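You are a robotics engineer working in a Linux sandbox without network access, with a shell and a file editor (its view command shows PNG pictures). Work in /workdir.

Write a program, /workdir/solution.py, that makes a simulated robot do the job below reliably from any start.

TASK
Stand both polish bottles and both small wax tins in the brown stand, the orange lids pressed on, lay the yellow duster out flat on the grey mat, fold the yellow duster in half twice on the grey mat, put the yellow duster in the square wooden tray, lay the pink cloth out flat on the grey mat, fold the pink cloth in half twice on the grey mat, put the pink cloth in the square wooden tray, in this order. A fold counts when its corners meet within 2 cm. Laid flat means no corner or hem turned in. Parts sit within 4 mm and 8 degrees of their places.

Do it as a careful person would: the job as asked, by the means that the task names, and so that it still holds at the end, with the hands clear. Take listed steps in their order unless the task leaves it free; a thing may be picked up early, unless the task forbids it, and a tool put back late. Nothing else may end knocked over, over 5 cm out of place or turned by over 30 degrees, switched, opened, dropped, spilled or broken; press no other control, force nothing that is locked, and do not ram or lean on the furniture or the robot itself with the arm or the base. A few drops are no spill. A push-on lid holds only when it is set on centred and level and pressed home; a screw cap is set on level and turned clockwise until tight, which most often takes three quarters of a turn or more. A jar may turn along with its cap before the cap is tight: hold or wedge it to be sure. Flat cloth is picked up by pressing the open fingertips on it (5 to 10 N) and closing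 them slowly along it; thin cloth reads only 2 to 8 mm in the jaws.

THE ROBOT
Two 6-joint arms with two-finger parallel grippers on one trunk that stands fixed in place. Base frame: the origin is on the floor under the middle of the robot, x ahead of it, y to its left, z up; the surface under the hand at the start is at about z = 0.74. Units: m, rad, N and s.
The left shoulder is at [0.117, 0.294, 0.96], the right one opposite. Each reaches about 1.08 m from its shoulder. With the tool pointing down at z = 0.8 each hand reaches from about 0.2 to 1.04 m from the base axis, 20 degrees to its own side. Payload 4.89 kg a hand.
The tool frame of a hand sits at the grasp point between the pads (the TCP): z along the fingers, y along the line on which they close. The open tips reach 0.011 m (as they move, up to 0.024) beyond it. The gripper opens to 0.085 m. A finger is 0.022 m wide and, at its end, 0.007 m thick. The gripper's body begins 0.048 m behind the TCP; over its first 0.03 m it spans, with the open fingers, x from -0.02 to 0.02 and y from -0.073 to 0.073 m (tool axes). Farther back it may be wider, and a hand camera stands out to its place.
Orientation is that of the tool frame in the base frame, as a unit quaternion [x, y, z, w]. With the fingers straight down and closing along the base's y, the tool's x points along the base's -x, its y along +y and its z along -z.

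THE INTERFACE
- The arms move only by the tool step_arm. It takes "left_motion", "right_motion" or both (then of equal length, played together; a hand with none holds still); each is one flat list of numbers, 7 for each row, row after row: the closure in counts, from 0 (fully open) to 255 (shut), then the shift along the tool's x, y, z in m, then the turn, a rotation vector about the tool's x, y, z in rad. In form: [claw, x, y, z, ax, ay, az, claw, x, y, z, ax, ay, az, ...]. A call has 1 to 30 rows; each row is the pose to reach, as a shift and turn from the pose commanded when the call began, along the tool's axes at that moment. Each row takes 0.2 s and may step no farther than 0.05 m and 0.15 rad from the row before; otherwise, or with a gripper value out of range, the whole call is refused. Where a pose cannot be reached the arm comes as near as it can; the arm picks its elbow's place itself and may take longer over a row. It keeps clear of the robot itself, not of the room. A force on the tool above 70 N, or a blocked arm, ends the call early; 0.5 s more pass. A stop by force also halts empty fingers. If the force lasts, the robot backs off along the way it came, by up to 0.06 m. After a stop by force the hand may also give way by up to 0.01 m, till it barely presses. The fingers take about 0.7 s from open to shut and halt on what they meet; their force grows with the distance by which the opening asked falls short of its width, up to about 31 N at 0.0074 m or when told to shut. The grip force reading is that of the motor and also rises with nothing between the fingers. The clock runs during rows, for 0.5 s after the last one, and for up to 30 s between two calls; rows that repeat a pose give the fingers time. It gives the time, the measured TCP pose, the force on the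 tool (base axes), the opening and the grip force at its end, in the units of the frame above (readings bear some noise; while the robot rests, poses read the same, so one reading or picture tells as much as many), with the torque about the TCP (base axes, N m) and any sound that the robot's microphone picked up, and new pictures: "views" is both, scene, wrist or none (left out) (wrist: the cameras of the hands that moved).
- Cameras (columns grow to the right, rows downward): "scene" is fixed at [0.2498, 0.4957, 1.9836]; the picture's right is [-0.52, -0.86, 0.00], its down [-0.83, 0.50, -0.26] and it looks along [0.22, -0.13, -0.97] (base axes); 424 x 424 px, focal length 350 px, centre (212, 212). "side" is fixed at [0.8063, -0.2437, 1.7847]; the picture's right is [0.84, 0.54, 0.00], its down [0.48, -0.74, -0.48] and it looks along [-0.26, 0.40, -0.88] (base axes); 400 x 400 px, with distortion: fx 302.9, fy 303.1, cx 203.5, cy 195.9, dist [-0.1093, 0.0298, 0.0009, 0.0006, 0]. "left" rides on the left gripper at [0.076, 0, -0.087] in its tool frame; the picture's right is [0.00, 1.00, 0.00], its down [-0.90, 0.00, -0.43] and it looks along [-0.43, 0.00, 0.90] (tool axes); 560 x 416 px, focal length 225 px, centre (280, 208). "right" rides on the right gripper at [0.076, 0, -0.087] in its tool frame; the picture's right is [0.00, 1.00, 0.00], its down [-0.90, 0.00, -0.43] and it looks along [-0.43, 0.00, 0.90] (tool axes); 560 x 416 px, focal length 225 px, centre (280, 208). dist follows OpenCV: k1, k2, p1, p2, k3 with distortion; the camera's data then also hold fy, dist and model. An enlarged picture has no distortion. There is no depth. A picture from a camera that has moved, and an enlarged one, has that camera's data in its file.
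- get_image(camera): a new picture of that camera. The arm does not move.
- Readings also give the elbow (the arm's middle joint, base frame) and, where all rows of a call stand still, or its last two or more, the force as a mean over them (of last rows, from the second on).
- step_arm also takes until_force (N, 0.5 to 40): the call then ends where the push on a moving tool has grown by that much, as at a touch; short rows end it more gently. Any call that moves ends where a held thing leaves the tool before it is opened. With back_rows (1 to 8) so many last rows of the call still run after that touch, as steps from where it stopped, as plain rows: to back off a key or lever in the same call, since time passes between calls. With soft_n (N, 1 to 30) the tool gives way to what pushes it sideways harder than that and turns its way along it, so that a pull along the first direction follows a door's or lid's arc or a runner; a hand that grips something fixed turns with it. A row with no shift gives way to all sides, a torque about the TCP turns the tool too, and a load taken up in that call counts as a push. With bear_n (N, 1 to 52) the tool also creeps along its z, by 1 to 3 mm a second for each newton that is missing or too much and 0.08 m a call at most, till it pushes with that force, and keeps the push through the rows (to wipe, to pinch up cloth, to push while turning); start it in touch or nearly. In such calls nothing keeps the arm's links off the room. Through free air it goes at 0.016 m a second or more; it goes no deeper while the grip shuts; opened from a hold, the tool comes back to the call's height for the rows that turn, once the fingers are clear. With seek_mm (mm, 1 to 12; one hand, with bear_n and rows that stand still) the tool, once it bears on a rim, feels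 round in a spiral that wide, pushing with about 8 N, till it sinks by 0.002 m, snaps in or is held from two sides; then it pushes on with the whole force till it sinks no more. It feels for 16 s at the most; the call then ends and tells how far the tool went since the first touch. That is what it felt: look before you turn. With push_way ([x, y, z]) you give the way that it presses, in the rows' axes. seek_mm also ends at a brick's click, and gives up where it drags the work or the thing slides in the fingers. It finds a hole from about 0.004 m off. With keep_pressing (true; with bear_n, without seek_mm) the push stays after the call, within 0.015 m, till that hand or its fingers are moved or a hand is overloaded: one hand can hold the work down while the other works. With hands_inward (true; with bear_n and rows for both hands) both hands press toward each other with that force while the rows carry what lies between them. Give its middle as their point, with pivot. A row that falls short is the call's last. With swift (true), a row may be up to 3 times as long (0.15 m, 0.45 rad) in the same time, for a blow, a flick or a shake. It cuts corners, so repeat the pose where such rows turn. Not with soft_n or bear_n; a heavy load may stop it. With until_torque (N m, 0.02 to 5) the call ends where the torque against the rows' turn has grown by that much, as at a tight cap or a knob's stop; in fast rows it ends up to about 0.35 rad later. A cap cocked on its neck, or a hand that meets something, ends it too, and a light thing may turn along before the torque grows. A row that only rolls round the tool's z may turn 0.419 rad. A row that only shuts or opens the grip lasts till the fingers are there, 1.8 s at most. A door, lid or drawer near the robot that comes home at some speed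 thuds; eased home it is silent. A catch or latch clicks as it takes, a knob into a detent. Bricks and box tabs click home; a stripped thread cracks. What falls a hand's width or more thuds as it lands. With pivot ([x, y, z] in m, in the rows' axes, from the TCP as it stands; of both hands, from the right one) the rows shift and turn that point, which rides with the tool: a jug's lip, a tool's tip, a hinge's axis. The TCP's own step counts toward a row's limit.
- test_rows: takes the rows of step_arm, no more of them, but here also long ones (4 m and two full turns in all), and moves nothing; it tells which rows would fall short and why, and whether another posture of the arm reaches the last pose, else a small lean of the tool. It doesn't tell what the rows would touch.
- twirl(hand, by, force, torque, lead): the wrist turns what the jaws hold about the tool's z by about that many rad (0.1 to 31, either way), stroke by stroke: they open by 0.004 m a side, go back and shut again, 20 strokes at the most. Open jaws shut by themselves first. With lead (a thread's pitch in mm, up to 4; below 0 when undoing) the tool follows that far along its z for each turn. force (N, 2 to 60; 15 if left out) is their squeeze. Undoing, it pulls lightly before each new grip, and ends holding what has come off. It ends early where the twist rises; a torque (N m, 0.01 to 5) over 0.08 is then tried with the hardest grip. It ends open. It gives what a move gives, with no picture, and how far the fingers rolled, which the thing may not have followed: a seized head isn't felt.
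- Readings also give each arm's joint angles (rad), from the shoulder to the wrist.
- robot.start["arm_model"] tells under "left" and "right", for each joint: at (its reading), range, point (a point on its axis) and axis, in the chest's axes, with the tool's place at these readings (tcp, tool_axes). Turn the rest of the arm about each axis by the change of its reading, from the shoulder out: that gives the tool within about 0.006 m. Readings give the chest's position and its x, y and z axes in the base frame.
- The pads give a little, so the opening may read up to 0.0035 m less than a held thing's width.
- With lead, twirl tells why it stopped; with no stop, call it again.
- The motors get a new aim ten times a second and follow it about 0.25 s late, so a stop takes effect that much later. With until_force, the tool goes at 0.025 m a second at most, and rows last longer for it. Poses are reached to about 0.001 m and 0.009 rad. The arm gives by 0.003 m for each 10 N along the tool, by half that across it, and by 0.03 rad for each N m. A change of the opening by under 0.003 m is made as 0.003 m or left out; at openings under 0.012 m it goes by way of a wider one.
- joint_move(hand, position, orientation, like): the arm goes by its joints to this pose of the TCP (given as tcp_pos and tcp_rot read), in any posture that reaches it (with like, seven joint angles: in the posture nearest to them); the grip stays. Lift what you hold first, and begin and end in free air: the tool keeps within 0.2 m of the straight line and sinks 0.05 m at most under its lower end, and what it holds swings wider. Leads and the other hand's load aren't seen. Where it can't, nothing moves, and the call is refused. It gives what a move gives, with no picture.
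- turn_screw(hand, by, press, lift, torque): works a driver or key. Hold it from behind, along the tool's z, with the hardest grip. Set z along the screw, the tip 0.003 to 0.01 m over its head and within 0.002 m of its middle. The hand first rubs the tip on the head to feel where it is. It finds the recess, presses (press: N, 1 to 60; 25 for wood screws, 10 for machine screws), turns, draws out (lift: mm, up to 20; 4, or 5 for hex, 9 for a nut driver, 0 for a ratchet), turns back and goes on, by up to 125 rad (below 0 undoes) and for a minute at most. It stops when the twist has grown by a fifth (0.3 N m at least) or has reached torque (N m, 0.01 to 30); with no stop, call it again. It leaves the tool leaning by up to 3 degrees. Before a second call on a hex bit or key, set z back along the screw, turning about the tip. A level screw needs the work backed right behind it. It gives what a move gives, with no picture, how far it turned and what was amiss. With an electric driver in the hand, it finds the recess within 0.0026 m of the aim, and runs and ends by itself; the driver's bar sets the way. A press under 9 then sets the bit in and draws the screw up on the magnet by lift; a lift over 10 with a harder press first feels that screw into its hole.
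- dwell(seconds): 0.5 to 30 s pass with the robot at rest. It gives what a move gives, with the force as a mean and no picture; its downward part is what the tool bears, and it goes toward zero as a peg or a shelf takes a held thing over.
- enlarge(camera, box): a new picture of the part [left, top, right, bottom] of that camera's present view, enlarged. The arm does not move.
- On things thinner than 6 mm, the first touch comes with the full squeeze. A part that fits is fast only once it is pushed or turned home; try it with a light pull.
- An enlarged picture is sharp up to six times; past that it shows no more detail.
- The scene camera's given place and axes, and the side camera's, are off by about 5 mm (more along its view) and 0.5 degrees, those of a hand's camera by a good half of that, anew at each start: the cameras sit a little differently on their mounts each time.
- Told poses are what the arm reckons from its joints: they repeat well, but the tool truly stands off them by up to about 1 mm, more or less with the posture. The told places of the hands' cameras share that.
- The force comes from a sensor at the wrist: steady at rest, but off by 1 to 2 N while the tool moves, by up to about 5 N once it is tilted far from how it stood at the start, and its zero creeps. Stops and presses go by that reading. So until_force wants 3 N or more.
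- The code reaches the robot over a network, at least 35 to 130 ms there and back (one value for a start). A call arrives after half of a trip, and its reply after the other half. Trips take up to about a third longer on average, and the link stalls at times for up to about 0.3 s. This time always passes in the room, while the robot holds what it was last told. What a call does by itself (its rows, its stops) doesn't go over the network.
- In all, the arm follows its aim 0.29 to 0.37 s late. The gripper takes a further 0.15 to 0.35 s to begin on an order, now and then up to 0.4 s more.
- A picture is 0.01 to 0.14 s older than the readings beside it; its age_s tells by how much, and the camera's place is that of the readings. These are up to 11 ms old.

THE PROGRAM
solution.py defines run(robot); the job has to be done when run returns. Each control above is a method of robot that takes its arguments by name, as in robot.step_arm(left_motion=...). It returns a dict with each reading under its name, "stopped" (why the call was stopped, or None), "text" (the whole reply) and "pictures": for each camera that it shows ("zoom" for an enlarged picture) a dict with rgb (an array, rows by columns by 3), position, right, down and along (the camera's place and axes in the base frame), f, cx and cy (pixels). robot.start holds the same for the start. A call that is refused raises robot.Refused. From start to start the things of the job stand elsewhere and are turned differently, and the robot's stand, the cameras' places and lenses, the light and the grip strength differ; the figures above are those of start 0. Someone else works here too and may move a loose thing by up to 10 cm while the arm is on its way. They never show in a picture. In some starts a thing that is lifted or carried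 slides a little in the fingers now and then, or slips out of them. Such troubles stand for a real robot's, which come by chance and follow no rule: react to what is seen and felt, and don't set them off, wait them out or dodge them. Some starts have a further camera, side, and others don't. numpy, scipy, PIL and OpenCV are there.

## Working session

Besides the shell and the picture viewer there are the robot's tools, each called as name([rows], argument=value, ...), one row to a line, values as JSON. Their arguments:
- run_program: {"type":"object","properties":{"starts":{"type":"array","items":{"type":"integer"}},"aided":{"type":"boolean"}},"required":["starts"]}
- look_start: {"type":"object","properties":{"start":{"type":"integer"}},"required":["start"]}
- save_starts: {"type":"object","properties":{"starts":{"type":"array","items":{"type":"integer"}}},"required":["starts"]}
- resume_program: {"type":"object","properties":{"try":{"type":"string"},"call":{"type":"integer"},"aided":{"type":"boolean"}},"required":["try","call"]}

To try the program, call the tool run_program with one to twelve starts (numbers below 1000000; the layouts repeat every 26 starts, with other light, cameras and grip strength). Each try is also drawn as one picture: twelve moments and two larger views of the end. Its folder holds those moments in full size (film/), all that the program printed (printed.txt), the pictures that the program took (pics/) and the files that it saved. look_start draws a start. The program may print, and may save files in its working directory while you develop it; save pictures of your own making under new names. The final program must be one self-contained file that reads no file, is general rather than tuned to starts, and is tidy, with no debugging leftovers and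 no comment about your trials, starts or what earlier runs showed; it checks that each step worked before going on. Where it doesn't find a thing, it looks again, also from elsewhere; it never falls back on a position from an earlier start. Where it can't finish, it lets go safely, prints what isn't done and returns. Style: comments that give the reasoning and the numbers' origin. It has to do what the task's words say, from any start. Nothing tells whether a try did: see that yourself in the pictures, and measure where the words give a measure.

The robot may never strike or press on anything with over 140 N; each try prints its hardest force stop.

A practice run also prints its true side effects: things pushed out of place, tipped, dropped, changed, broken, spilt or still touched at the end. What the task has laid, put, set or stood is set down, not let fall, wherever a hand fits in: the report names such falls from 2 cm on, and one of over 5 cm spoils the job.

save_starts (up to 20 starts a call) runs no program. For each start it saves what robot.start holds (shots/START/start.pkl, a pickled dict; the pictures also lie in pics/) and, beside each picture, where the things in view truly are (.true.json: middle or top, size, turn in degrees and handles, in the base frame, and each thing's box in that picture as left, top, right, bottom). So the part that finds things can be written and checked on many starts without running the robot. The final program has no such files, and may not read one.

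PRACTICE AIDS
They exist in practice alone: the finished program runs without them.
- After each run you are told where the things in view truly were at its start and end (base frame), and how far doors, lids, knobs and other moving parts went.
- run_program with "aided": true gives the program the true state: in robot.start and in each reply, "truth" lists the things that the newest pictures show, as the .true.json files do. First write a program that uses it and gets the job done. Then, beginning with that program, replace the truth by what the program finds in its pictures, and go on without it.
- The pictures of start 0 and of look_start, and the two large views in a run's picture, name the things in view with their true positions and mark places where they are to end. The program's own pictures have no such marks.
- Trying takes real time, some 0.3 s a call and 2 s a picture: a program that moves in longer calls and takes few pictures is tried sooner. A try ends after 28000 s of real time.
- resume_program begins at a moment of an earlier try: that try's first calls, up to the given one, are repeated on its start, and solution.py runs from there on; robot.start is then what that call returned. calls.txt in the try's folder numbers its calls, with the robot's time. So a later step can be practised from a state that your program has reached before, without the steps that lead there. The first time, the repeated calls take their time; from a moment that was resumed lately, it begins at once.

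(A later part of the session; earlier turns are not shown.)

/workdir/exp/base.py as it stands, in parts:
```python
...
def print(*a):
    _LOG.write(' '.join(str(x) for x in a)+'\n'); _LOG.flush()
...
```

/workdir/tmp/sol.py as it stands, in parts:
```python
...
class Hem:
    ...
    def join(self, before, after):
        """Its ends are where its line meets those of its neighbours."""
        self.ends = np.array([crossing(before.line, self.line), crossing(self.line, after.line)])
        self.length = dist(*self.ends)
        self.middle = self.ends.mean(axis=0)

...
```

run_program(starts=[208,209,210,211,212,213,214,215,216,220,227,231], aided=true)

```text
start 208: the program ran to its end; ended at 1505 s after 829 calls; force stops 0; side effects: none; picture: runs/077_start208/film.png
truly, at the start (base frame, m): small wax tin middle [0.389, 0.098, 0.758], turned -119.0 degrees; polish bottle middle [0.403, 0.02, 0.783], turned -70.0 degrees; small wax tin middle [0.46, -0.109, 0.758], turned 14.0 degrees; polish bottle middle [0.405, -0.044, 0.783], turned 100.0 degrees; orange tin lid middle [0.504, -0.019, 0.747], turned 24.0 degrees; orange tin lid middle [0.488, 0.121, 0.747], turned 47.0 degrees; yellow duster middle [0.484, 0.774, 0.757], its own corners [[0.518, 0.657, 0.745], [0.52, 0.746, 0.741], [0.417, 0.857, 0.769], [0.557, 0.741, 0.741]], 23% lying open; grey mat top [0.605, 0.405, 0.742], turned -90.0 degrees; cloth tray top [0.791, -0.004, 0.747], turned -91.0 degrees; pink cloth middle [0.738, 0.828, 0.761], its own corners [[0.747, 0.925, 0.741], [0.729, 0.854, 0.741], [0.682, 0.793, 0.783], [0.725, 0.887, 0.741]], 23% lying open; brown polish stand middle [0.59, -0.006, 0.755], turned -90.0 degrees; square wooden tray middle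 [0.791, -0.004, 0.757], turned -91.0 degrees
truly, at the end (base frame, m): small wax tin middle [0.389, 0.098, 0.758], turned -119.0 degrees; polish bottle middle [0.403, 0.02, 0.783], turned -70.0 degrees; small wax tin middle [0.46, -0.109, 0.758], turned 14.0 degrees; polish bottle middle [0.405, -0.044, 0.783], turned 100.0 degrees; orange tin lid middle [0.504, -0.019, 0.747], turned 24.0 degrees; orange tin lid middle [0.457, 0.071, 0.747], turned 46.0 degrees; yellow duster middle [0.558, 0.549, 0.747], its own corners [[0.471, 0.416, 0.754], [0.554, 0.652, 0.743], [0.559, 0.644, 0.745], [0.47, 0.438, 0.755]], 46% lying open; grey mat top [0.605, 0.405, 0.742], turned -90.0 degrees; cloth tray top [0.791, -0.004, 0.747], turned -91.0 degrees; pink cloth middle [0.738, 0.828, 0.761], its own corners [[0.747, 0.925, 0.741], [0.729, 0.854, 0.741], [0.682, 0.793, 0.783], [0.725, 0.887, 0.741]], 23% lying open; brown polish stand middle [0.59, -0.006, 0.755], turned -90.0 degrees; square wooden tray middle [0.791, -0.004, 0.757], turned -91.0 degrees; orange t-shirt middle [0.555, -0.344, 0.752], its own corners (two of the hem, then the upper outer ends) [[0.361, -0.341, 0.745], [0.357, -0.354, 0.765], [0.509, -0.426, 0.759], [0.504, -0.264, 0.759]], the middle of its top edge [0.665, -0.358, 0.759], 37% lying open
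Not done: skipped
Not done: the yellow duster is not laid flat
Not done: the pink cloth is not laid flat

start 209: the program ran to its end; ended at 1513 s after 751 calls; force stops 0; side effects: none; picture: runs/077_start209/film.png
truly, at the start (base frame, m): small wax tin middle [0.49, -0.154, 0.758], turned -113.0 degrees; polish bottle middle [0.591, -0.221, 0.783], turned 154.0 degrees; small wax tin middle [0.478, -0.073, 0.758], turned -165.0 degrees; polish bottle middle [0.575, -0.33, 0.783], turned -5.0 degrees; orange tin lid middle [0.567, -0.112, 0.747], turned -169.0 degrees; orange tin lid middle [0.643, -0.133, 0.747], turned -80.0 degrees; yellow duster middle [0.531, 0.687, 0.758], its own corners [[0.51, 0.57, 0.741], [0.57, 0.651, 0.741], [0.497, 0.799, 0.749], [0.545, 0.599, 0.75]], 20% lying open; grey mat top [0.755, 0.205, 0.742], turned -90.0 degrees; cloth tray top [0.936, -0.217, 0.747], turned -91.0 degrees; pink cloth middle [0.806, 0.578, 0.761], its own corners [[0.834, 0.679, 0.741], [0.806, 0.602, 0.741], [0.798, 0.528, 0.781], [0.788, 0.659, 0.742]], 24% lying open; brown polish stand middle [0.74, -0.206, 0.755], turned -90.0 degrees
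truly, at the end (base frame, m): small wax tin middle [0.49, -0.154, 0.758], turned -113.0 degrees; polish bottle middle [0.591, -0.221, 0.783], turned 154.0 degrees; small wax tin middle [0.478, -0.073, 0.758], turned -165.0 degrees; polish bottle middle [0.575, -0.33, 0.783], turned -5.0 degrees; orange tin lid middle [0.567, -0.112, 0.747], turned -169.0 degrees; orange tin lid middle [0.643, -0.133, 0.747], turned -80.0 degrees; yellow duster middle [0.585, 0.147, 0.747], its own corners [[0.657, 0.068, 0.743], [0.646, 0.079, 0.753], [0.651, 0.077, 0.752], [0.64, 0.066, 0.743]], 26% lying open; grey mat top [0.755, 0.205, 0.742], turned -90.0 degrees; cloth tray top [0.936, -0.217, 0.747], turned -91.0 degrees; pink cloth middle [0.805, 0.578, 0.761], its own corners [[0.834, 0.679, 0.741], [0.806, 0.602, 0.741], [0.797, 0.53, 0.782], [0.788, 0.659, 0.742]], 24% lying open; brown polish stand middle [0.74, -0.206, 0.755], turned -90.0 degrees; orange t-shirt middle [0.705, -0.544, 0.752], its own corners (two of the hem, then the upper outer ends) [[0.511, -0.541, 0.745], [0.507, -0.554, 0.765], [0.659, -0.626, 0.759], [0.654, -0.464, 0.759]], the middle of its top edge [0.815, -0.558, 0.759], 37% lying open; square wooden tray middle [0.936, -0.217, 0.757], turned -91.0 degrees
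Not done: skipped
Not done: the yellow duster is folded only once
Not done: the pink cloth is not laid flat

start 210: the program ran to its end; ended at 1479 s after 760 calls; force stops 0; side effects: none; picture: runs/077_start210/film.png
truly, at the start (base frame, m): small wax tin middle [0.302, -0.018, 0.758], turned -65.0 degrees; polish bottle middle [0.431, 0.201, 0.783], turned 89.0 degrees; small wax tin middle [0.421, -0.043, 0.758], turned 47.0 degrees; polish bottle middle [0.447, 0.033, 0.783], turned 118.0 degrees; orange tin lid middle [0.355, 0.215, 0.747], turned -59.0 degrees; orange tin lid middle [0.371, 0.124, 0.747], turned 146.0 degrees; yellow duster middle [0.408, 0.911, 0.761], its own corners [[0.447, 0.8, 0.747], [0.44, 0.892, 0.741], [0.396, 1.058, 0.753], [0.431, 0.835, 0.768]], 24% lying open; grey mat top [0.555, 0.505, 0.742], turned -90.0 degrees; cloth tray top [0.736, 0.096, 0.747], turned -96.0 degrees; pink cloth middle [0.63, 0.925, 0.757], its own corners [[0.614, 1.04, 0.741], [0.61, 0.925, 0.741], [0.638, 0.772, 0.741], [0.559, 0.98, 0.746]], 32% lying open; brown polish stand middle [0.54, 0.094, 0.755], turned -90.0 degrees; square wooden tray middle [0.736, 0.096, 0.757], turned -96.0 degrees; orange t-shirt middle [0.505, -0.244, 0.752], its own corners (two of the hem, then the upper outer ends) [[0.311, -0.241, 0.745], [0.307, -0.254, 0.765], [0.459, -0.326, 0.759], [0.454, -0.164, 0.759]], the middle of its top edge [0.615, -0.258, 0.759], 37% lying open
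truly, at the end (base frame, m): small wax tin middle [0.302, -0.018, 0.758], turned -65.0 degrees; polish bottle middle [0.431, 0.201, 0.783], turned 89.0 degrees; small wax tin middle [0.421, -0.043, 0.758], turned 47.0 degrees; polish bottle middle [0.447, 0.033, 0.783], turned 118.0 degrees; orange tin lid middle [0.355, 0.215, 0.747], turned -59.0 degrees; orange tin lid middle [0.371, 0.124, 0.747], turned 146.0 degrees; yellow duster middle [0.733, 0.062, 0.752], its own corners [[0.667, 0.144, 0.748], [0.667, 0.117, 0.764], [0.669, 0.142, 0.76], [0.682, 0.126, 0.753]], 26% lying open; grey mat top [0.555, 0.505, 0.742], turned -90.0 degrees; cloth tray top [0.736, 0.096, 0.747], turned -96.0 degrees; pink cloth middle [0.531, 0.538, 0.75], its own corners [[0.537, 0.534, 0.746], [0.533, 0.748, 0.743], [0.555, 0.505, 0.748], [0.52, 0.334, 0.75]], 66% lying open; brown polish stand middle [0.54, 0.094, 0.755], turned -90.0 degrees; square wooden tray middle [0.736, 0.096, 0.757], turned -96.0 degrees; orange t-shirt middle [0.505, -0.244, 0.752], its own corners (two of the hem, then the upper outer ends) [[0.311, -0.241, 0.745], [0.307, -0.254, 0.765], [0.459, -0.326, 0.759], [0.454, -0.164, 0.759]], the middle of its top edge [0.615, -0.258, 0.759], 37% lying open
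Not done: skipped
Not done: the pink cloth is not laid flat

start 211: the program ran to its end; ended at 1608 s after 836 calls; force stops 0; side effects: none; picture: runs/077_start211/film.png
truly, at the start (base frame, m): small wax tin middle [0.4, -0.076, 0.758], turned 14.0 degrees; polish bottle middle [0.44, -0.147, 0.783], turned -51.0 degrees; small wax tin middle [0.496, -0.043, 0.758], turned -74.0 degrees; polish bottle middle [0.378, 0.015, 0.783], turned -159.0 degrees; orange tin lid middle [0.344, -0.177, 0.747], turned -64.0 degrees; orange tin lid middle [0.494, 0.054, 0.747], turned -16.0 degrees; yellow duster middle [0.464, 0.808, 0.759], its own corners [[0.449, 0.692, 0.742], [0.496, 0.772, 0.741], [0.451, 0.917, 0.759], [0.423, 0.728, 0.76]], 19% lying open; grey mat top [0.605, 0.355, 0.742], turned -90.0 degrees; cloth tray top [0.777, -0.075, 0.747], turned -85.0 degrees; pink cloth middle [0.733, 0.73, 0.763], its own corners [[0.707, 0.823, 0.741], [0.712, 0.777, 0.741], [0.723, 0.674, 0.783], [0.68, 0.757, 0.741]], 24% lying open; brown polish stand middle [0.59, -0.056, 0.755], turned -90.0 degrees
truly, at the end (base frame, m): small wax tin middle [0.4, -0.076, 0.758], turned 14.0 degrees; polish bottle middle [0.44, -0.147, 0.783], turned -51.0 degrees; small wax tin middle [0.496, -0.043, 0.758], turned -74.0 degrees; polish bottle middle [0.378, 0.015, 0.783], turned -159.0 degrees; orange tin lid middle [0.344, -0.177, 0.747], turned -64.0 degrees; orange tin lid middle [0.494, 0.054, 0.747], turned -16.0 degrees; yellow duster middle [0.575, 0.231, 0.747], its own corners [[0.658, 0.305, 0.746], [0.648, 0.292, 0.748], [0.649, 0.292, 0.759], [0.651, 0.289, 0.743]], 26% lying open; grey mat top [0.605, 0.355, 0.742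], turned -90.0 degrees; cloth tray top [0.777, -0.075, 0.747], turned -85.0 degrees; pink cloth middle [0.733, 0.73, 0.763], its own corners [[0.707, 0.823, 0.741], [0.712, 0.777, 0.741], [0.723, 0.674, 0.783], [0.68, 0.757, 0.741]], 24% lying open; brown polish stand middle [0.59, -0.056, 0.755], turned -90.0 degrees; square wooden tray middle [0.777, -0.075, 0.757], turned -85.0 degrees; orange t-shirt middle [0.555, -0.394, 0.752], its own corners (two of the hem, then the upper outer ends) [[0.361, -0.391, 0.745], [0.357, -0.404, 0.765], [0.509, -0.476, 0.759], [0.504, -0.314, 0.759]], the middle of its top edge [0.665, -0.408, 0.759], 37% lying open
Not done: skipped
Not done: the yellow duster is folded only once
Not done: the pink cloth is not laid flat

start 212: the program ran to its end; ended at 1368 s after 696 calls; force stops 0; side effects: none; picture: runs/077_start212/film.png
truly, at the start (base frame, m): small wax tin middle [0.603, -0.519, 0.758], turned -146.0 degrees; polish bottle middle [0.615, -0.437, 0.783], turned -141.0 degrees; small wax tin middle [0.684, -0.509, 0.758], turned 162.0 degrees; polish bottle middle [0.767, -0.455, 0.783], turned 123.0 degrees; orange tin lid middle [0.61, -0.313, 0.747], turned 65.0 degrees; orange tin lid middle [0.751, -0.331, 0.747], turned 87.0 degrees; yellow duster middle [0.75, 0.447, 0.761], its own corners [[0.77, 0.332, 0.741], [0.776, 0.414, 0.741], [0.716, 0.541, 0.757], [0.744, 0.373, 0.752]], 19% lying open; grey mat top [0.855, 0.005, 0.742], turned -90.0 degrees; cloth tray top [1.027, -0.394, 0.747], turned -89.0 degrees; pink cloth middle [0.995, 0.378, 0.759], its own corners [[1.006, 0.479, 0.741], [0.982, 0.394, 0.741], [0.96, 0.345, 0.783], [0.971, 0.466, 0.741]], 26% lying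 open
truly, at the end (base frame, m): small wax tin middle [0.603, -0.519, 0.758], turned -146.0 degrees; polish bottle middle [0.615, -0.437, 0.783], turned -141.0 degrees; small wax tin middle [0.684, -0.509, 0.758], turned 162.0 degrees; polish bottle middle [0.767, -0.455, 0.783], turned 123.0 degrees; orange tin lid middle [0.61, -0.313, 0.747], turned 65.0 degrees; orange tin lid middle [0.751, -0.331, 0.747], turned 87.0 degrees; yellow duster middle [0.757, -0.024, 0.744], its own corners [[0.602, 0.121, 0.746], [0.604, -0.16, 0.749], [0.914, -0.17, 0.746], [0.896, 0.104, 0.743]], 98% lying open; grey mat top [0.855, 0.005, 0.742], turned -90.0 degrees; cloth tray top [1.027, -0.394, 0.747], turned -89.0 degrees; pink cloth middle [0.995, 0.378, 0.759], its own corners [[1.006, 0.479, 0.741], [0.982, 0.394, 0.741], [0.96, 0.345, 0.783], [0.971, 0.466, 0.741]], 26% lying open; brown polish stand middle [0.84, -0.406, 0.755], turned -90.0 degrees
Not done: skipped
Not done: the yellow duster is not laid flat
Not done: the pink cloth is not laid flat

start 213: the program ran to its end; ended at 1452 s after 768 calls; force stops 0; side effects: none; picture: runs/077_start213/film.png
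truly, at the start (base frame, m): small wax tin middle [0.473, -0.028, 0.758], turned -100.0 degrees; polish bottle middle [0.4, -0.1, 0.783], turned 48.0 degrees; small wax tin middle [0.545, -0.06, 0.758], turned 179.0 degrees; polish bottle middle [0.56, 0.097, 0.783], turned -22.0 degrees; orange tin lid middle [0.454, 0.053, 0.747], turned 118.0 degrees; orange tin lid middle [0.41, 0.143, 0.748], turned 135.0 degrees; yellow duster middle [0.46, 0.831, 0.759], its own corners [[0.511, 0.729, 0.741], [0.498, 0.805, 0.741], [0.404, 0.932, 0.741], [0.489, 0.766, 0.761]], 21% lying open; grey mat top [0.655, 0.405, 0.742], turned -90.0 degrees; cloth tray top [0.85, -0.008, 0.747], turned -93.0 degrees; pink cloth middle [0.705, 0.827, 0.764], its own corners [[0.726, 0.934, 0.741], [0.7, 0.858, 0.741], [0.686, 0.785, 0.778], [0.681, 0.873, 0.741]], 23% lying open; brown polish stand middle [0.64, -0.006, 0.755], turned -90.0 degrees; square wooden tray middle [0.85, -0.008, 0.757], turned -93.0 degrees
truly, at the end (base frame, m): small wax tin middle [0.473, -0.028, 0.758], turned -100.0 degrees; polish bottle middle [0.4, -0.1, 0.783], turned 48.0 degrees; small wax tin middle [0.545, -0.06, 0.758], turned 179.0 degrees; polish bottle middle [0.56, 0.097, 0.783], turned -22.0 degrees; orange tin lid middle [0.454, 0.053, 0.747], turned 118.0 degrees; orange tin lid middle [0.41, 0.143, 0.748], turned 135.0 degrees; yellow duster middle [0.716, 0.362, 0.744], its own corners [[0.571, 0.515, 0.75], [0.571, 0.233, 0.743], [0.832, 0.208, 0.757], [0.823, 0.497, 0.751]], 90% lying open; grey mat top [0.655, 0.405, 0.742], turned -90.0 degrees; cloth tray top [0.85, -0.008, 0.747], turned -93.0 degrees; pink cloth middle [0.705, 0.827, 0.764], its own corners [[0.726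, 0.934, 0.741], [0.7, 0.858, 0.741], [0.686, 0.785, 0.778], [0.681, 0.873, 0.741]], 23% lying open; brown polish stand middle [0.64, -0.006, 0.755], turned -90.0 degrees; square wooden tray middle [0.85, -0.008, 0.757], turned -93.0 degrees; orange t-shirt middle [0.605, -0.344, 0.752], its own corners (two of the hem, then the upper outer ends) [[0.411, -0.341, 0.745], [0.407, -0.354, 0.765], [0.559, -0.426, 0.759], [0.554, -0.264, 0.759]], the middle of its top edge [0.715, -0.358, 0.759], 37% lying open
Not done: skipped
Not done: the yellow duster is not laid flat
Not done: the pink cloth is not laid flat

start 214: the program ran to its end; ended at 1529 s after 801 calls; force stops 0; side effects: none; picture: runs/077_start214/film.png
truly, at the start (base frame, m): small wax tin middle [0.603, 0.023, 0.758], turned 48.0 degrees; polish bottle middle [0.512, -0.097, 0.783], turned -117.0 degrees; small wax tin middle [0.588, -0.115, 0.758], turned 89.0 degrees; polish bottle middle [0.476, -0.01, 0.783], turned -2.0 degrees; orange tin lid middle [0.44, 0.087, 0.747], turned 97.0 degrees; orange tin lid middle [0.549, 0.114, 0.747], turned 114.0 degrees; yellow duster middle [0.593, 0.851, 0.765], its own corners [[0.639, 0.738, 0.752], [0.639, 0.828, 0.741], [0.526, 0.921, 0.741], [0.595, 0.764, 0.772]], 16% lying open; grey mat top [0.705, 0.405, 0.742], turned -90.0 degrees; cloth tray top [0.894, -0.031, 0.747], turned -89.0 degrees; pink cloth middle [0.801, 0.846, 0.761], its own corners [[0.807, 0.953, 0.741], [0.796, 0.85, 0.741], [0.761, 0.798, 0.784], [0.735, 0.91, 0.745]], 26% lying open; brown polish stand middle [0.69, -0.006, 0.755], turned -90.0 degrees; square wooden tray middle [0.894, -0.031, 0.757], turned -89.0 degrees
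truly, at the end (base frame, m): small wax tin middle [0.603, 0.023, 0.758], turned 48.0 degrees; polish bottle middle [0.512, -0.097, 0.783], turned -117.0 degrees; small wax tin middle [0.588, -0.115, 0.758], turned 89.0 degrees; polish bottle middle [0.476, -0.01, 0.783], turned -2.0 degrees; orange tin lid middle [0.44, 0.087, 0.747], turned 97.0 degrees; orange tin lid middle [0.549, 0.114, 0.747], turned 114.0 degrees; yellow duster middle [0.662, 0.319, 0.744], its own corners [[0.823, 0.465, 0.744], [0.812, 0.176, 0.752], [0.502, 0.174, 0.743], [0.514, 0.456, 0.764]], 100% lying open; grey mat top [0.705, 0.405, 0.742], turned -90.0 degrees; cloth tray top [0.894, -0.031, 0.747], turned -89.0 degrees; pink cloth middle [0.801, 0.846, 0.761], its own corners [[0.807, 0.953, 0.741], [0.796, 0.85, 0.741], [0.761, 0.798, 0.784], [0.735, 0.91, 0.745]], 26% lying open; brown polish stand middle [0.69, -0.006, 0.755], turned -90.0 degrees; square wooden tray middle [0.894, -0.031, 0.757], turned -89.0 degrees; orange t-shirt middle [0.655, -0.344, 0.752], its own corners (two of the hem, then the upper outer ends) [[0.461, -0.341, 0.745], [0.457, -0.354, 0.765], [0.609, -0.426, 0.759], [0.604, -0.264, 0.759]], the middle of its top edge [0.765, -0.358, 0.759], 37% lying open
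Not done: skipped
Not done: the yellow duster is not laid flat
Not done: the pink cloth is not laid flat

start 215: the program ran to its end; ended at 1426 s after 725 calls; force stops 0; side effects: none; picture: runs/077_start215/film.png
truly, at the start (base frame, m): small wax tin middle [0.45, -0.382, 0.758], turned -83.0 degrees; polish bottle middle [0.452, -0.454, 0.783], turned -134.0 degrees; small wax tin middle [0.537, -0.423, 0.758], turned -38.0 degrees; polish bottle middle [0.537, -0.301, 0.783], turned 8.0 degrees; orange tin lid middle [0.409, -0.283, 0.747], turned 174.0 degrees; orange tin lid middle [0.506, -0.524, 0.747], turned -77.0 degrees; yellow duster middle [0.509, 0.414, 0.761], its own corners [[0.48, 0.311, 0.741], [0.542, 0.38, 0.741], [0.491, 0.513, 0.774], [0.463, 0.331, 0.741]], 18% lying open; grey mat top [0.655, 0.005, 0.742], turned -90.0 degrees; cloth tray top [0.836, -0.401, 0.747], turned -89.0 degrees; pink cloth middle [0.767, 0.444, 0.759], its own corners [[0.737, 0.523, 0.741], [0.754, 0.45, 0.741], [0.733, 0.389, 0.78], [0.72, 0.513, 0.741]], 24% lying open; brown polish stand middle [0.64, -0.406, 0.755], turned -90.0 degrees
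truly, at the end (base frame, m): small wax tin middle [0.45, -0.382, 0.758], turned -83.0 degrees; polish bottle middle [0.452, -0.454, 0.783], turned -134.0 degrees; small wax tin middle [0.537, -0.423, 0.758], turned -38.0 degrees; polish bottle middle [0.537, -0.301, 0.783], turned 8.0 degrees; orange tin lid middle [0.409, -0.283, 0.747], turned 174.0 degrees; orange tin lid middle [0.506, -0.524, 0.747], turned -77.0 degrees; yellow duster middle [0.548, -0.023, 0.744], its own corners [[0.417, 0.133, 0.758], [0.68, 0.111, 0.758], [0.694, -0.175, 0.751], [0.429, -0.156, 0.754]], 96% lying open; grey mat top [0.655, 0.005, 0.742], turned -90.0 degrees; cloth tray top [0.836, -0.401, 0.747], turned -89.0 degrees; pink cloth middle [0.767, 0.444, 0.759], its own corners [[0.737, 0.523, 0.741], [0.754, 0.45, 0.741], [0.733, 0.389, 0.78], [0.72, 0.513, 0.741]], 24% lying open; brown polish stand middle [0.64, -0.406, 0.755], turned -90.0 degrees; square wooden tray middle [0.836, -0.401, 0.757], turned -89.0 degrees; orange t-shirt middle [0.605, -0.744, 0.752], its own corners (two of the hem, then the upper outer ends) [[0.411, -0.741, 0.745], [0.407, -0.754, 0.765], [0.559, -0.826, 0.759], [0.554, -0.664, 0.759]], the middle of its top edge [0.715, -0.758, 0.759], 37% lying open
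Not done: skipped
Not done: the yellow duster is not laid flat
Not done: the pink cloth is not laid flat

start 216: the program ran to its end; ended at 1473 s after 722 calls; force stops 0; side effects: none; picture: runs/077_start216/film.png
truly, at the start (base frame, m): small wax tin middle [0.393, 0.035, 0.758], turned -5.0 degrees; polish bottle middle [0.549, -0.029, 0.783], turned -20.0 degrees; small wax tin middle [0.386, -0.09, 0.758], turned -70.0 degrees; polish bottle middle [0.484, 0.051, 0.783], turned 161.0 degrees; orange tin lid middle [0.512, -0.115, 0.747], turned -13.0 degrees; orange tin lid middle [0.477, 0.132, 0.747], turned 77.0 degrees; yellow duster middle [0.46, 0.867, 0.761], its own corners [[0.52, 0.774, 0.741], [0.507, 0.841, 0.741], [0.415, 0.956, 0.741], [0.473, 0.787, 0.75]], 19% lying open; grey mat top [0.655, 0.455, 0.742], turned -90.0 degrees; cloth tray top [0.851, 0.037, 0.747], turned -88.0 degrees; pink cloth middle [0.722, 0.864, 0.757], its own corners [[0.744, 0.963, 0.741], [0.733, 0.902, 0.741], [0.655, 0.859, 0.749], [0.708, 0.966, 0.742]], 28% lying open; brown polish stand middle [0.64, 0.044, 0.755], turned -90.0 degrees
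truly, at the end (base frame, m): small wax tin middle [0.393, 0.035, 0.758], turned -5.0 degrees; polish bottle middle [0.549, -0.029, 0.783], turned -20.0 degrees; small wax tin middle [0.386, -0.09, 0.758], turned -70.0 degrees; polish bottle middle [0.484, 0.051, 0.783], turned 161.0 degrees; orange tin lid middle [0.512, -0.115, 0.747], turned -13.0 degrees; orange tin lid middle [0.477, 0.132, 0.747], turned 77.0 degrees; yellow duster middle [0.488, 0.399, 0.746], its own corners [[0.56, 0.325, 0.745], [0.543, 0.334, 0.746], [0.558, 0.329, 0.762], [0.551, 0.329, 0.743]], 25% lying open; grey mat top [0.655, 0.455, 0.742], turned -90.0 degrees; cloth tray top [0.851, 0.037, 0.747], turned -88.0 degrees; pink cloth middle [0.722, 0.864, 0.757], its own corners [[0.744, 0.963, 0.741], [0.733, 0.902, 0.741], [0.655, 0.859, 0.749], [0.708, 0.966, 0.742]], 28% lying open; brown polish stand middle [0.64, 0.044, 0.755], turned -90.0 degrees; square wooden tray middle [0.851, 0.037, 0.757], turned -88.0 degrees; orange t-shirt middle [0.605, -0.294, 0.752], its own corners (two of the hem, then the upper outer ends) [[0.411, -0.291, 0.745], [0.407, -0.304, 0.765], [0.559, -0.376, 0.759], [0.554, -0.214, 0.759]], the middle of its top edge [0.715, -0.308, 0.759], 37% lying open
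Not done: skipped
Not done: the yellow duster is folded only once
Not done: the pink cloth is not laid flat

start 220: the program crashed; ended at 547 s after 280 calls; force stops 0; side effects: none; picture: runs/077_start220/film.png
truly, at the start (base frame, m): small wax tin middle [0.452, -0.115, 0.758], turned 175.0 degrees; polish bottle middle [0.393, 0.013, 0.783], turned 75.0 degrees; small wax tin middle [0.317, -0.019, 0.758], turned -101.0 degrees; polish bottle middle [0.469, -0.026, 0.783], turned 19.0 degrees; orange tin lid middle [0.349, 0.095, 0.747], turned -157.0 degrees; orange tin lid middle [0.457, 0.097, 0.747], turned -76.0 degrees; yellow duster middle [0.37, 0.821, 0.762], its own corners [[0.392, 0.708, 0.745], [0.414, 0.798, 0.741], [0.325, 0.917, 0.75], [0.376, 0.735, 0.763]], 18% lying open; grey mat top [0.555, 0.405, 0.742], turned -90.0 degrees; cloth tray top [0.73, 0.013, 0.747], turned -88.0 degrees; pink cloth middle [0.698, 0.807, 0.764], its own corners [[0.702, 0.903, 0.741], [0.675, 0.827, 0.741], [0.677, 0.761, 0.785], [0.678, 0.872, 0.757]], 20% lying open; brown polish stand middle [0.54, -0.006, 0.755], turned -90.0 degrees; square wooden tray middle [0.73, 0.013, 0.757], turned -88.0 degrees
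truly, at the end (base frame, m): small wax tin middle [0.452, -0.115, 0.758], turned 175.0 degrees; polish bottle middle [0.393, 0.013, 0.783], turned 75.0 degrees; small wax tin middle [0.317, -0.019, 0.758], turned -101.0 degrees; polish bottle middle [0.469, -0.026, 0.783], turned 19.0 degrees; orange tin lid middle [0.349, 0.095, 0.747], turned -157.0 degrees; orange tin lid middle [0.457, 0.097, 0.747], turned -76.0 degrees; yellow duster middle [0.593, 0.225, 0.752], its own corners [[0.738, 0.167, 0.749], [0.486, 0.164, 0.743], [0.476, 0.183, 0.743], [0.729, 0.212, 0.743]], 40% lying open; grey mat top [0.555, 0.405, 0.742], turned -90.0 degrees; cloth tray top [0.73, 0.013, 0.747], turned -88.0 degrees; pink cloth middle [0.698, 0.807, 0.764], its own corners [[0.702, 0.903, 0.741], [0.675, 0.827, 0.741], [0.677, 0.761, 0.785], [0.678, 0.872, 0.757]], 20% lying open; brown polish stand middle [0.54, -0.006, 0.755], turned -90.0 degrees; square wooden tray middle [0.73, 0.013, 0.757], turned -88.0 degrees; orange t-shirt middle [0.505, -0.344, 0.752], its own corners (two of the hem, then the upper outer ends) [[0.311, -0.341, 0.745], [0.307, -0.354, 0.765], [0.459, -0.426, 0.759], [0.454, -0.264, 0.759]], the middle of its top edge [0.615, -0.358, 0.759], 37% lying open
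Not done: skipped
Traceback (most recent call last):
  File "solution.py", line 2419, in run
    Cloth(rig, hands, tray, fabric).run(deadline)
    ~~~~~~~~~~~~~~~~~~~~~~~~~~~~~~~~~~~^^^^^^^^^^
  File "solution.py", line 1828, in run
    if self.advance(self.scan()):
       ~~~~~~~~~~~~^^^^^^^^^^^^^
  File "solution.py", line 1849, in advance
    elif self.stage in (FLAT, STRIP) and self.is_strip(scan):
                                         ~~~~~~~~~~~~~^^^^^^
  File "solution.py", line 2155, in is_strip
    free = scan.side(self.open_sides[0])
                     ~~~~~~~~~~~~~~~^^^
IndexError: list index out of range

start 227: the program ran to its end; ended at 1491 s after 754 calls; force stops 0; side effects: none; picture: runs/077_start227/film.png
truly, at the start (base frame, m): small wax tin middle [0.307, -0.107, 0.758], turned 38.0 degrees; polish bottle middle [0.353, -0.181, 0.783], turned 8.0 degrees; small wax tin middle [0.303, -0.025, 0.758], turned -10.0 degrees; polish bottle middle [0.387, -0.011, 0.783], turned -155.0 degrees; orange tin lid middle [0.255, 0.054, 0.747], turned -82.0 degrees; orange tin lid middle [0.355, 0.065, 0.747], turned -6.0 degrees; yellow duster middle [0.377, 0.779, 0.766], its own corners [[0.436, 0.68, 0.741], [0.425, 0.749, 0.741], [0.299, 0.865, 0.741], [0.407, 0.735, 0.772]], 17% lying open; grey mat top [0.505, 0.355, 0.742], turned -90.0 degrees; cloth tray top [0.687, -0.065, 0.747], turned -93.0 degrees; pink cloth middle [0.626, 0.805, 0.758], its own corners [[0.598, 0.891, 0.741], [0.598, 0.831, 0.741], [0.648, 0.649, 0.763], [0.551, 0.865, 0.742]], 30% lying open; brown polish stand middle [0.49, -0.056, 0.755], turned -90.0 degrees; square wooden tray middle [0.687, -0.065, 0.757], turned -93.0 degrees
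truly, at the end (base frame, m): small wax tin middle [0.307, -0.107, 0.758], turned 38.0 degrees; polish bottle middle [0.353, -0.181, 0.783], turned 8.0 degrees; small wax tin middle [0.303, -0.025, 0.758], turned -10.0 degrees; polish bottle middle [0.387, -0.011, 0.783], turned -155.0 degrees; orange tin lid middle [0.255, 0.054, 0.747], turned -82.0 degrees; orange tin lid middle [0.355, 0.065, 0.747], turned -6.0 degrees; yellow duster middle [0.459, 0.303, 0.744], its own corners [[0.602, 0.144, 0.754], [0.322, 0.154, 0.76], [0.309, 0.458, 0.744], [0.585, 0.444, 0.743]], 100% lying open; grey mat top [0.505, 0.355, 0.742], turned -90.0 degrees; cloth tray top [0.687, -0.065, 0.747], turned -93.0 degrees; pink cloth middle [0.626, 0.805, 0.758], its own corners [[0.598, 0.891, 0.741], [0.598, 0.831, 0.741], [0.648, 0.649, 0.763], [0.551, 0.865, 0.742]], 30% lying open; brown polish stand middle [0.49, -0.056, 0.755], turned -90.0 degrees; square wooden tray middle [0.687, -0.065, 0.757], turned -93.0 degrees; orange t-shirt middle [0.455, -0.394, 0.752], its own corners (two of the hem, then the upper outer ends) [[0.261, -0.391, 0.745], [0.257, -0.404, 0.765], [0.409, -0.476, 0.759], [0.404, -0.314, 0.759]], the middle of its top edge [0.565, -0.408, 0.759], 37% lying open
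Not done: skipped
Not done: the yellow duster is not laid flat
Not done: the pink cloth is not laid flat

start 231: the program ran to its end; ended at 1353 s after 675 calls; force stops 0; side effects: none; picture: runs/077_start231/film.png
truly, at the start (base frame, m): small wax tin middle [0.543, -0.519, 0.758], turned -15.0 degrees; polish bottle middle [0.432, -0.474, 0.783], turned -84.0 degrees; small wax tin middle [0.519, -0.347, 0.758], turned 102.0 degrees; polish bottle middle [0.611, -0.454, 0.783], turned 12.0 degrees; orange tin lid middle [0.436, -0.389, 0.747], turned -170.0 degrees; orange tin lid middle [0.481, -0.258, 0.747], turned -164.0 degrees; yellow duster middle [0.558, 0.522, 0.758], its own corners [[0.612, 0.409, 0.748], [0.603, 0.505, 0.741], [0.487, 0.594, 0.763], [0.57, 0.444, 0.753]], 18% lying open; grey mat top [0.705, 0.055, 0.742], turned -90.0 degrees; cloth tray top [0.9, -0.344, 0.747], turned -91.0 degrees; pink cloth middle [0.799, 0.434, 0.761], its own corners [[0.854, 0.52, 0.741], [0.811, 0.45, 0.741], [0.776, 0.403, 0.782], [0.764, 0.533, 0.742]], 28% lying open; brown polish stand middle [0.69, -0.356, 0.755], turned -90.0 degrees
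truly, at the end (base frame, m): small wax tin middle [0.543, -0.519, 0.758], turned -15.0 degrees; polish bottle middle [0.432, -0.474, 0.783], turned -84.0 degrees; small wax tin middle [0.519, -0.347, 0.758], turned 102.0 degrees; polish bottle middle [0.611, -0.454, 0.783], turned 12.0 degrees; orange tin lid middle [0.436, -0.389, 0.747], turned -170.0 degrees; orange tin lid middle [0.481, -0.258, 0.747], turned -164.0 degrees; yellow duster middle [0.668, 0.134, 0.752], its own corners [[0.623, -0.052, 0.743], [0.671, 0.056, 0.744], [0.594, 0.319, 0.757], [0.653, 0.163, 0.743]], 33% lying open; grey mat top [0.705, 0.055, 0.742], turned -90.0 degrees; cloth tray top [0.9, -0.344, 0.747], turned -91.0 degrees; pink cloth middle [0.799, 0.434, 0.761], its own corners [[0.854, 0.52, 0.741], [0.811, 0.45, 0.741], [0.776, 0.403, 0.782], [0.764, 0.533, 0.742]], 28% lying open; brown polish stand middle [0.69, -0.356, 0.755], turned -90.0 degrees; square wooden tray middle [0.9, -0.344, 0.757], turned -91.0 degrees; orange t-shirt middle [0.655, -0.694, 0.752], its own corners (two of the hem, then the upper outer ends) [[0.461, -0.691, 0.745], [0.457, -0.704, 0.765], [0.609, -0.776, 0.759], [0.604, -0.614, 0.759]], the middle of its top edge [0.765, -0.708, 0.759], 37% lying open
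Not done: skipped
Not done: the yellow duster is not laid flat
Not done: the pink cloth is not laid flat
```

```bash
cd /workdir; export PYTHONPATH=$PYTHONPATH:tmp; cat tmp/l2.py; python3 - <<'E'
import re,glob
for d in sorted(glob.glob('runs/077_start*')):
    out=[]
    for l in open(d+'/log.txt'):
        l=l.rstrip()
        m=re.search(r'scan (\w) (\d+) \S+ (\d+) area (\S+) open (\S+) e1 (\d+) e2 (\d+)',l)
        if m:
            a=float(m[4])/0.0923
            out.append('\n' if 0 else '[%s%s %.2f%s]'%(m[1],m[2],a,' e%s'%m[7] if a<0.3 and int(m[7])<60 else ' s%s'%m[6] if 0.42<a<0.6 and int(m[6])<60 else '')); continue
        m=re.search(r'misfit \[.*\] (\S+)',l)
        if m: out.append('m%s'%m[1]); continue
        m=re.search(r'FOLD1.*upper (\[.*?\])',l)
        if m: out.append('FOLD1'+m[1].replace(' ','')); continue
        m=re.search(r'\b(PAIR|ONE|DRAG|IRON|NUDGE|FOLD2|SHIFT|ALIGN|STOW|UNFOLD|TAKEOUT|DONE|TROUBLE.*|badscan)',l)
        if m: out.append(m[1][:28].replace('TROUBLE ','!'))
    print(d[-3:],' '.join(out)); print()
E
```

```text
"""compact timeline of a run"""
import sys,glob,re
for d in sorted(glob.glob('runs/%s_*'%sys.argv[1])):
    if len(sys.argv)>2 and d.split('start')[1] not in sys.argv[2:]: continue
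    o=[]
    for l in open(d+'/log.txt'):
        m=re.match(r'scan (\w) (\d+) \S+ \S+ area (\S+) (?:open (\S+) e1 (\S+) e2 (\S+))?',l)
        if m:
            e='' if not m[4] else '(E2 %s)'%m[6] if int(m[6])<120 else '(E1 %s)'%m[5] if int(m[5])<60 and float(m[4])<0.6 else '%d'%(float(m[4])*100)
            o.append('%s%s:%s'%(m[1],m[2],e))
        elif re.match(r'[A-Z]{3}',l):
            w=l.split()
            o.append({'PAIR':'P'+('w' if 'True' in l else '')+('f' if 'flip' in l else ''),'ONE':'O','IRON':'i','DRAG':'D','NUDGE':'N','TROUBLE':'!'+' '.join(w[1:6])+'!'}.get(w[0],w[0]))
    print(d[-3:],' '.join(o))
208 [y1 0.21] ONE [y2 0.32] NUDGE [y3 0.32] PAIR [y4 0.56] PAIR [y5 0.85] DRAG [y6 0.98] IRON [y7 0.98] PAIR [y8 0.98] DRAG [y9 0.99] IRON [y10 0.99] PAIR [y11 1.00] IRON [y12 0.99] DRAG [y13 0.99] DRAG [y14 0.99] IRON [y15 1.00] PAIR [y16 1.00] IRON [y17 0.99] PAIR [y18 1.00] DRAG [y19 1.00] IRON IRON [y20 1.00] PAIR [y21 1.00] DRAG [y22 0.99] IRON [y23 1.00] PAIR [y24 1.00] DRAG [y25 1.00] DRAG [y26 1.00] IRON IRON [y27 0.91] DRAG [y28 0.99] PAIR [y29 1.00] DRAG [y30 1.00] IRON [y31 0.99] PAIR [y32 0.99] DRAG [y33 1.00] IRON [y34 1.00] FOLD1[12,2] [y35 0.50 s14] SHIFT [y36 0.50 s14] FOLD2 [y37 0.24 e19] m24.8 SHIFT [y38 0.24 e19] m21.7 ALIGN [y39 0.24 e19] m26.0 UNFOLD ONE !a pinch caught too l [y40 0.24 e21] UNFOLD ONE !a pinch caught too l [y41 0.24 e12] UNFOLD ONE [y42 0.43 s22] PAIR !a pinch caught too l

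209 [y1 0.19] ONE [y2 0.36] ONE [y3 0.59] PAIR [y4 0.44] PAIR [y5 0.86] PAIR [y6 0.99] DRAG [y7 0.99] IRON [y8 0.98] FOLD1[1,5] [y9 0.50 s11] FOLD2 [y10 0.25 e27] m28.5 SHIFT [y11 0.26 e27] m26.7 ALIGN [y12 0.25 e26] m27.1 UNFOLD ONE [y13 0.42] PAIR [y14 0.34] NUDGE [y15 0.35] PAIR !there is no clear wa [y16 0.35] ONE [y17 0.34] PAIR [y18 0.61] PAIR [y19 0.94] DRAG [y20 0.95] IRON IRON [y21 0.95] PAIR [y22 0.97] DRAG [y23 0.97] DRAG [y24 0.98] DRAG [y25 0.97] IRON IRON [y26 0.98] PAIR [y27 0.98] DRAG [y28 0.97] DRAG [y29 0.97] IRON [y30 0.98] DRAG [y31 0.98] IRON [y32 0.98] PAIR [y33 0.96] DRAG [y34 0.99] IRON [y35 0.99] FOLD1[1,2] [y36 0.50 s11] FOLD2

210 [y1 0.21] ONE [y2 0.28] PAIR [y3 0.33] PAIR [y4 0.98] DRAG [y5 0.98] IRON [y6 0.98] PAIR [y7 0.98] DRAG [y8 1.00] IRON [y9 0.99] PAIR [y10 0.99] DRAG [y11 0.98] IRON [y12 0.99] FOLD1[8,14] [y13 0.50 s29] SHIFT [y14 0.50 s28] FOLD2 [y15 0.24 e28] m21.2 SHIFT [y16 0.25 e28] m21.5 ALIGN [y17 0.24 e24] m17.0 STOW [y18 0.24 e31] m15.6 DONE [p1 0.30] ONE [p2 0.43] PAIR [p3 0.30] ONE [p4 0.55] NUDGE [p5 0.57] PAIR [p6 1.01] DRAG [p7 1.01] IRON [p8 1.00] PAIR [p9 1.01] DRAG [p10 1.01] NUDGE [p11 1.01] FOLD1[6,8] [p12 0.51 s16] SHIFT [p13 0.51 s16] FOLD2 [p14 0.27 e26] m22.5 SHIFT [p15 0.27 e26] m23.6 ALIGN !a pinch caught too l [p16 0.27 e29] m25.6 ALIGN !a pinch caught too l [p17 0.27 e31] m25.3 ALIGN [p18 0.26 e35] m28.7 UNFOLD ONE

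211 [y1 0.17] ONE [y2 0.24] NUDGE [y3 0.25] PAIR [y4 0.50] PAIR !a pinch caught too l [y5 0.51] PAIR [y6 0.97] DRAG [y7 0.99] FOLD1[3,12] [y8 0.50 s15] SHIFT [y9 0.50 s15] FOLD2 [y10 0.24 e22] m31.1 SHIFT [y11 0.24 e20] m25.8 ALIGN [y12 0.25 e20] m27.4 UNFOLD ONE !a pinch caught too l [y13 0.24 e35] UNFOLD ONE [y14 0.33] ONE [y15 0.42] PAIR [y16 0.57] PAIR [y17 0.93] DRAG [y18 0.95] DRAG [y19 0.95] IRON IRON IRON [y20 0.95] PAIR [y21 0.98] DRAG [y22 0.96] DRAG [y23 0.98] IRON [y24 0.98] DRAG [y25 0.97] IRON IRON [y26 0.97] PAIR [y27 0.98] IRON [y28 0.97] DRAG [y29 0.98] DRAG [y30 0.98] IRON IRON [y31 0.98] PAIR [y32 0.98] DRAG [y33 0.97] DRAG [y34 0.99] IRON IRON [y35 0.98] PAIR [y36 0.97] DRAG [y37 0.98] IRON [y38 0.98] PAIR [y39 0.99] FOLD1[3,4] [y40 0.50 s14] FOLD2

212 [y1 0.16] ONE [y2 0.28] PAIR [y3 0.44] PAIR [y4 0.98] DRAG [y5 0.97] IRON [y6 0.97] DRAG [y7 0.98] PAIR [y8 0.99] DRAG [y9 0.98] DRAG [y10 0.99] IRON [y11 0.99] FOLD1[6,10] [y12 0.50 s11] FOLD2 [y13 0.23 e30] m25.5 SHIFT [y14 0.23 e30] m17.6 ALIGN [y15 0.23 e30] m21.2 UNFOLD ONE !a pinch caught too l [y16 0.21 e32] UNFOLD ONE !a pinch caught too l [y17 0.20 e23] UNFOLD ONE [y18 0.23 e25] ONE [y19 0.31] PAIR [y20 0.31] PAIR !a pinch caught too l [y21 0.30] PAIR !a pinch caught too l [y22 0.30] ONE [y23 0.23] ONE [y24 0.26] PAIR [y25 0.25] ONE [y26 0.37] ONE [y27 0.52] PAIR [y28 0.58] NUDGE [y29 0.59] PAIR [y30 0.98] DRAG [y31 0.98] DRAG

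213 [y1 0.18] ONE [y2 0.45] PAIR [y3 0.98] FOLD1[4,0] [y4 0.50 s10] SHIFT [y5 0.50 s10] FOLD2 [y6 0.25 e26] m24.3 SHIFT [y7 0.25 e25] m24.8 ALIGN !a pinch caught too l [y8 0.26 e28] m26.3 ALIGN [y9 0.26 e35] m26.9 UNFOLD ONE !a pinch caught too l [y10 0.26 e29] UNFOLD ONE !a pinch caught too l [y11 0.25 e42] UNFOLD ONE [y12 0.45] PAIR [y13 0.83] PAIR [y14 0.90] DRAG [y15 0.99] DRAG [y16 0.99] IRON [y17 0.99] IRON [y18 1.00] PAIR [y19 1.00] FOLD1[12,1] [y20 0.51 s17] SHIFT [y21 0.50 s17] FOLD2 [y22 0.25 e49] m25.2 SHIFT [y23 0.25 e49] m24.1 ALIGN !a pinch caught too l [y24 0.25 e48] m24.2 ALIGN [y25 0.24 e44] m19.5 SHIFT [y26 0.24 e44] m19.0 SHIFT [y27 0.24 e44] m20.9 SHIFT [y28 0.25 e44] m24.5 UNFOLD ONE [y29 0.40] PAIR !a pinch caught too l [y30 0.41] PAIR [y31 0.52] PAIR [y32 0.97] DRAG [y33 0.97] DRAG [y34 0.97] IRON IRON [y35 0.97] PAIR

214 [y1 0.13] ONE [y2 0.30] NUDGE [y3 0.30] ONE [y4 0.43] NUDGE [y5 0.43] ONE [y6 0.46] PAIR [y7 0.82] DRAG [y8 0.82] IRON IRON IRON IRON [y9 0.88] IRON IRON IRON IRON [y10 0.97] IRON [y11 0.98] NUDGE [y12 0.98] DRAG [y13 0.99] NUDGE [y14 0.99] FOLD1[5,5] [y15 0.50 s16] SHIFT [y16 0.50 s16] FOLD2 [y17 0.25 e22] m17.6 SHIFT [y18 0.25 e23] m19.1 ALIGN [y19 0.25 e19] m19.6 UNFOLD ONE [y20 0.43] PAIR [y21 0.47 s34] PAIR [y22 0.55] PAIR !a pinch caught too l [y23 0.54] PAIR [y24 0.96] DRAG [y25 0.96] DRAG [y26 0.97] IRON [y27 0.98] PAIR [y28 0.97] IRON IRON IRON [y29 0.97] DRAG [y30 0.97] DRAG [y31 0.98] PAIR [y32 0.97] DRAG [y33 0.97] DRAG [y34 0.98] IRON IRON [y35 0.98] DRAG [y36 0.99] PAIR [y37 1.00] DRAG [y38 1.00] IRON

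215 [y1 0.16] ONE [y2 0.40] PAIR [y3 0.75] PAIR [y4 0.99] DRAG [y5 1.00] FOLD1[1,7] [y6 0.50 s11] FOLD2 [y7 0.25 e15] m17.9 SHIFT [y8 0.25 e15] m15.9 ALIGN [y9 0.26 e17] m21.0 UNFOLD ONE [y10 0.45 s43] PAIR [y11 0.50 s34] PAIR !a pinch caught too l [y12 0.48 s32] PAIR [y13 0.37] PAIR [y14 0.99] DRAG [y15 1.00] FOLD1[1,5] [y16 0.50 s12] FOLD2 [y17 0.26 e18] m25.8 SHIFT [y18 0.26 e19] m25.7 ALIGN !a pinch caught too l [y19 0.25 e25] m23.4 ALIGN !a pinch caught too l [y20 0.25 e25] m22.7 ALIGN [y21 0.25 e21] m23.3 UNFOLD ONE [y22 0.33] PAIR [y23 0.33] PAIR [y24 0.59] PAIR [y25 0.97] DRAG [y26 0.97] IRON [y27 0.98] PAIR [y28 0.99] DRAG [y29 0.99] DRAG [y30 0.99] IRON IRON [y31 0.98] PAIR

216 [y1 0.18] ONE [y2 0.30] NUDGE [y3 0.31] ONE [y4 0.44] NUDGE [y5 0.43] PAIR [y6 0.96] DRAG [y7 0.98] DRAG [y8 0.98] NUDGE [y9 0.96] IRON [y10 0.97] PAIR [y11 0.97] DRAG [y12 0.99] NUDGE [y13 0.97] IRON [y14 0.98] PAIR [y15 0.88] DRAG [y16 0.88] DRAG [y17 0.88] IRON IRON IRON IRON IRON [y18 0.99] FOLD1[12,9] [y19 0.51 s23] SHIFT [y20 0.50 s22] FOLD2 [y21 0.25 e45] m22.9 SHIFT [y22 0.25 e45] m22.6 ALIGN [y23 0.25 e40] m22.4 UNFOLD ONE [y24 0.32] NUDGE [y25 0.33] PAIR !a pinch caught too l [y26 0.32] PAIR [y27 0.43] PAIR [y28 0.56] PAIR [y29 0.98] DRAG [y30 0.98] DRAG [y31 0.98] IRON IRON [y32 0.99] FOLD1[6,16] [y33 0.50 s25] SHIFT [y34 0.50 s24] FOLD2

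220 [y1 0.16] ONE [y2 0.17] ONE [y3 0.33] PAIR !a pinch caught too l [y4 0.33] PAIR !a pinch caught too l [y5 0.33] PAIR [y6 0.41] PAIR [y7 0.42] PAIR !a pinch caught too l [y8 0.43] PAIR [y9 0.97] DRAG [y10 0.98] IRON [y11 0.98] FOLD1[7,2] !a hand fell short of [y12 0.38]

227 [y1 0.13] ONE [y2 0.35] PAIR [y3 0.72] PAIR [y4 0.95] DRAG [y5 0.98] IRON [y6 0.98] PAIR [y7 0.99] DRAG [y8 0.99] IRON [y9 0.99] FOLD1[3,1] [y10 0.51 s30] FOLD2 [y11 0.25 e29] m19.3 SHIFT [y12 0.25 e30] m19.2 ALIGN [y13 0.25 e34] m21.7 UNFOLD ONE !a pinch caught too l [y14 0.24 e33] UNFOLD ONE !a pinch caught too l [y15 0.25 e44] UNFOLD ONE [y16 0.24 e30] ONE [y17 0.43] PAIR !a pinch caught too l [y18 0.43] PAIR [y19 0.32] PAIR [y20 0.31] PAIR [y21 0.37] PAIR [y22 0.74] PAIR [y23 0.98] DRAG [y24 0.98] DRAG [y25 0.98] IRON IRON [y26 0.98] PAIR [y27 0.97] DRAG [y28 0.97] DRAG [y29 0.97] IRON IRON IRON [y30 0.97] PAIR [y31 0.98] DRAG [y32 0.98] DRAG [y33 0.98] IRON IRON [y34 0.98] PAIR

231 [y1 0.16] ONE [y2 0.52] PAIR [y3 0.80] PAIR [y4 0.98] DRAG [y5 0.99] DRAG [y6 0.99] IRON [y7 0.99] FOLD1[1,3] [y8 0.50 s21] FOLD2 [y9 0.24 e25] m21.1 SHIFT [y10 0.25 e26] m23.4 ALIGN [y11 0.25 e25] m24.2 UNFOLD ONE !a pinch caught too l [y12 0.23 e26] UNFOLD ONE !a pinch caught too l [y13 0.22 e30] UNFOLD ONE [y14 0.30] PAIR [y15 0.31] NUDGE [y16 0.34] PAIR !a pinch caught too l [y17 0.33] PAIR !a pinch caught too l [y18 0.35] PAIR [y19 0.56] PAIR [y20 0.98] DRAG [y21 0.98] IRON [y22 0.98] FOLD1[2,1] [y23 0.51 s33] FOLD2 [y24 0.24 e39] m19.2 SHIFT [y25 0.25 e39] m20.7 ALIGN [y26 0.24 e39] m21.2 UNFOLD ONE !a pinch caught too l [y27 0.23 e40] UNFOLD ONE !a pinch caught too l [y28 0.23 e35] UNFOLD ONE [y29 0.24] PAIR !a pinch caught too l [y30 0.23] ONE
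```

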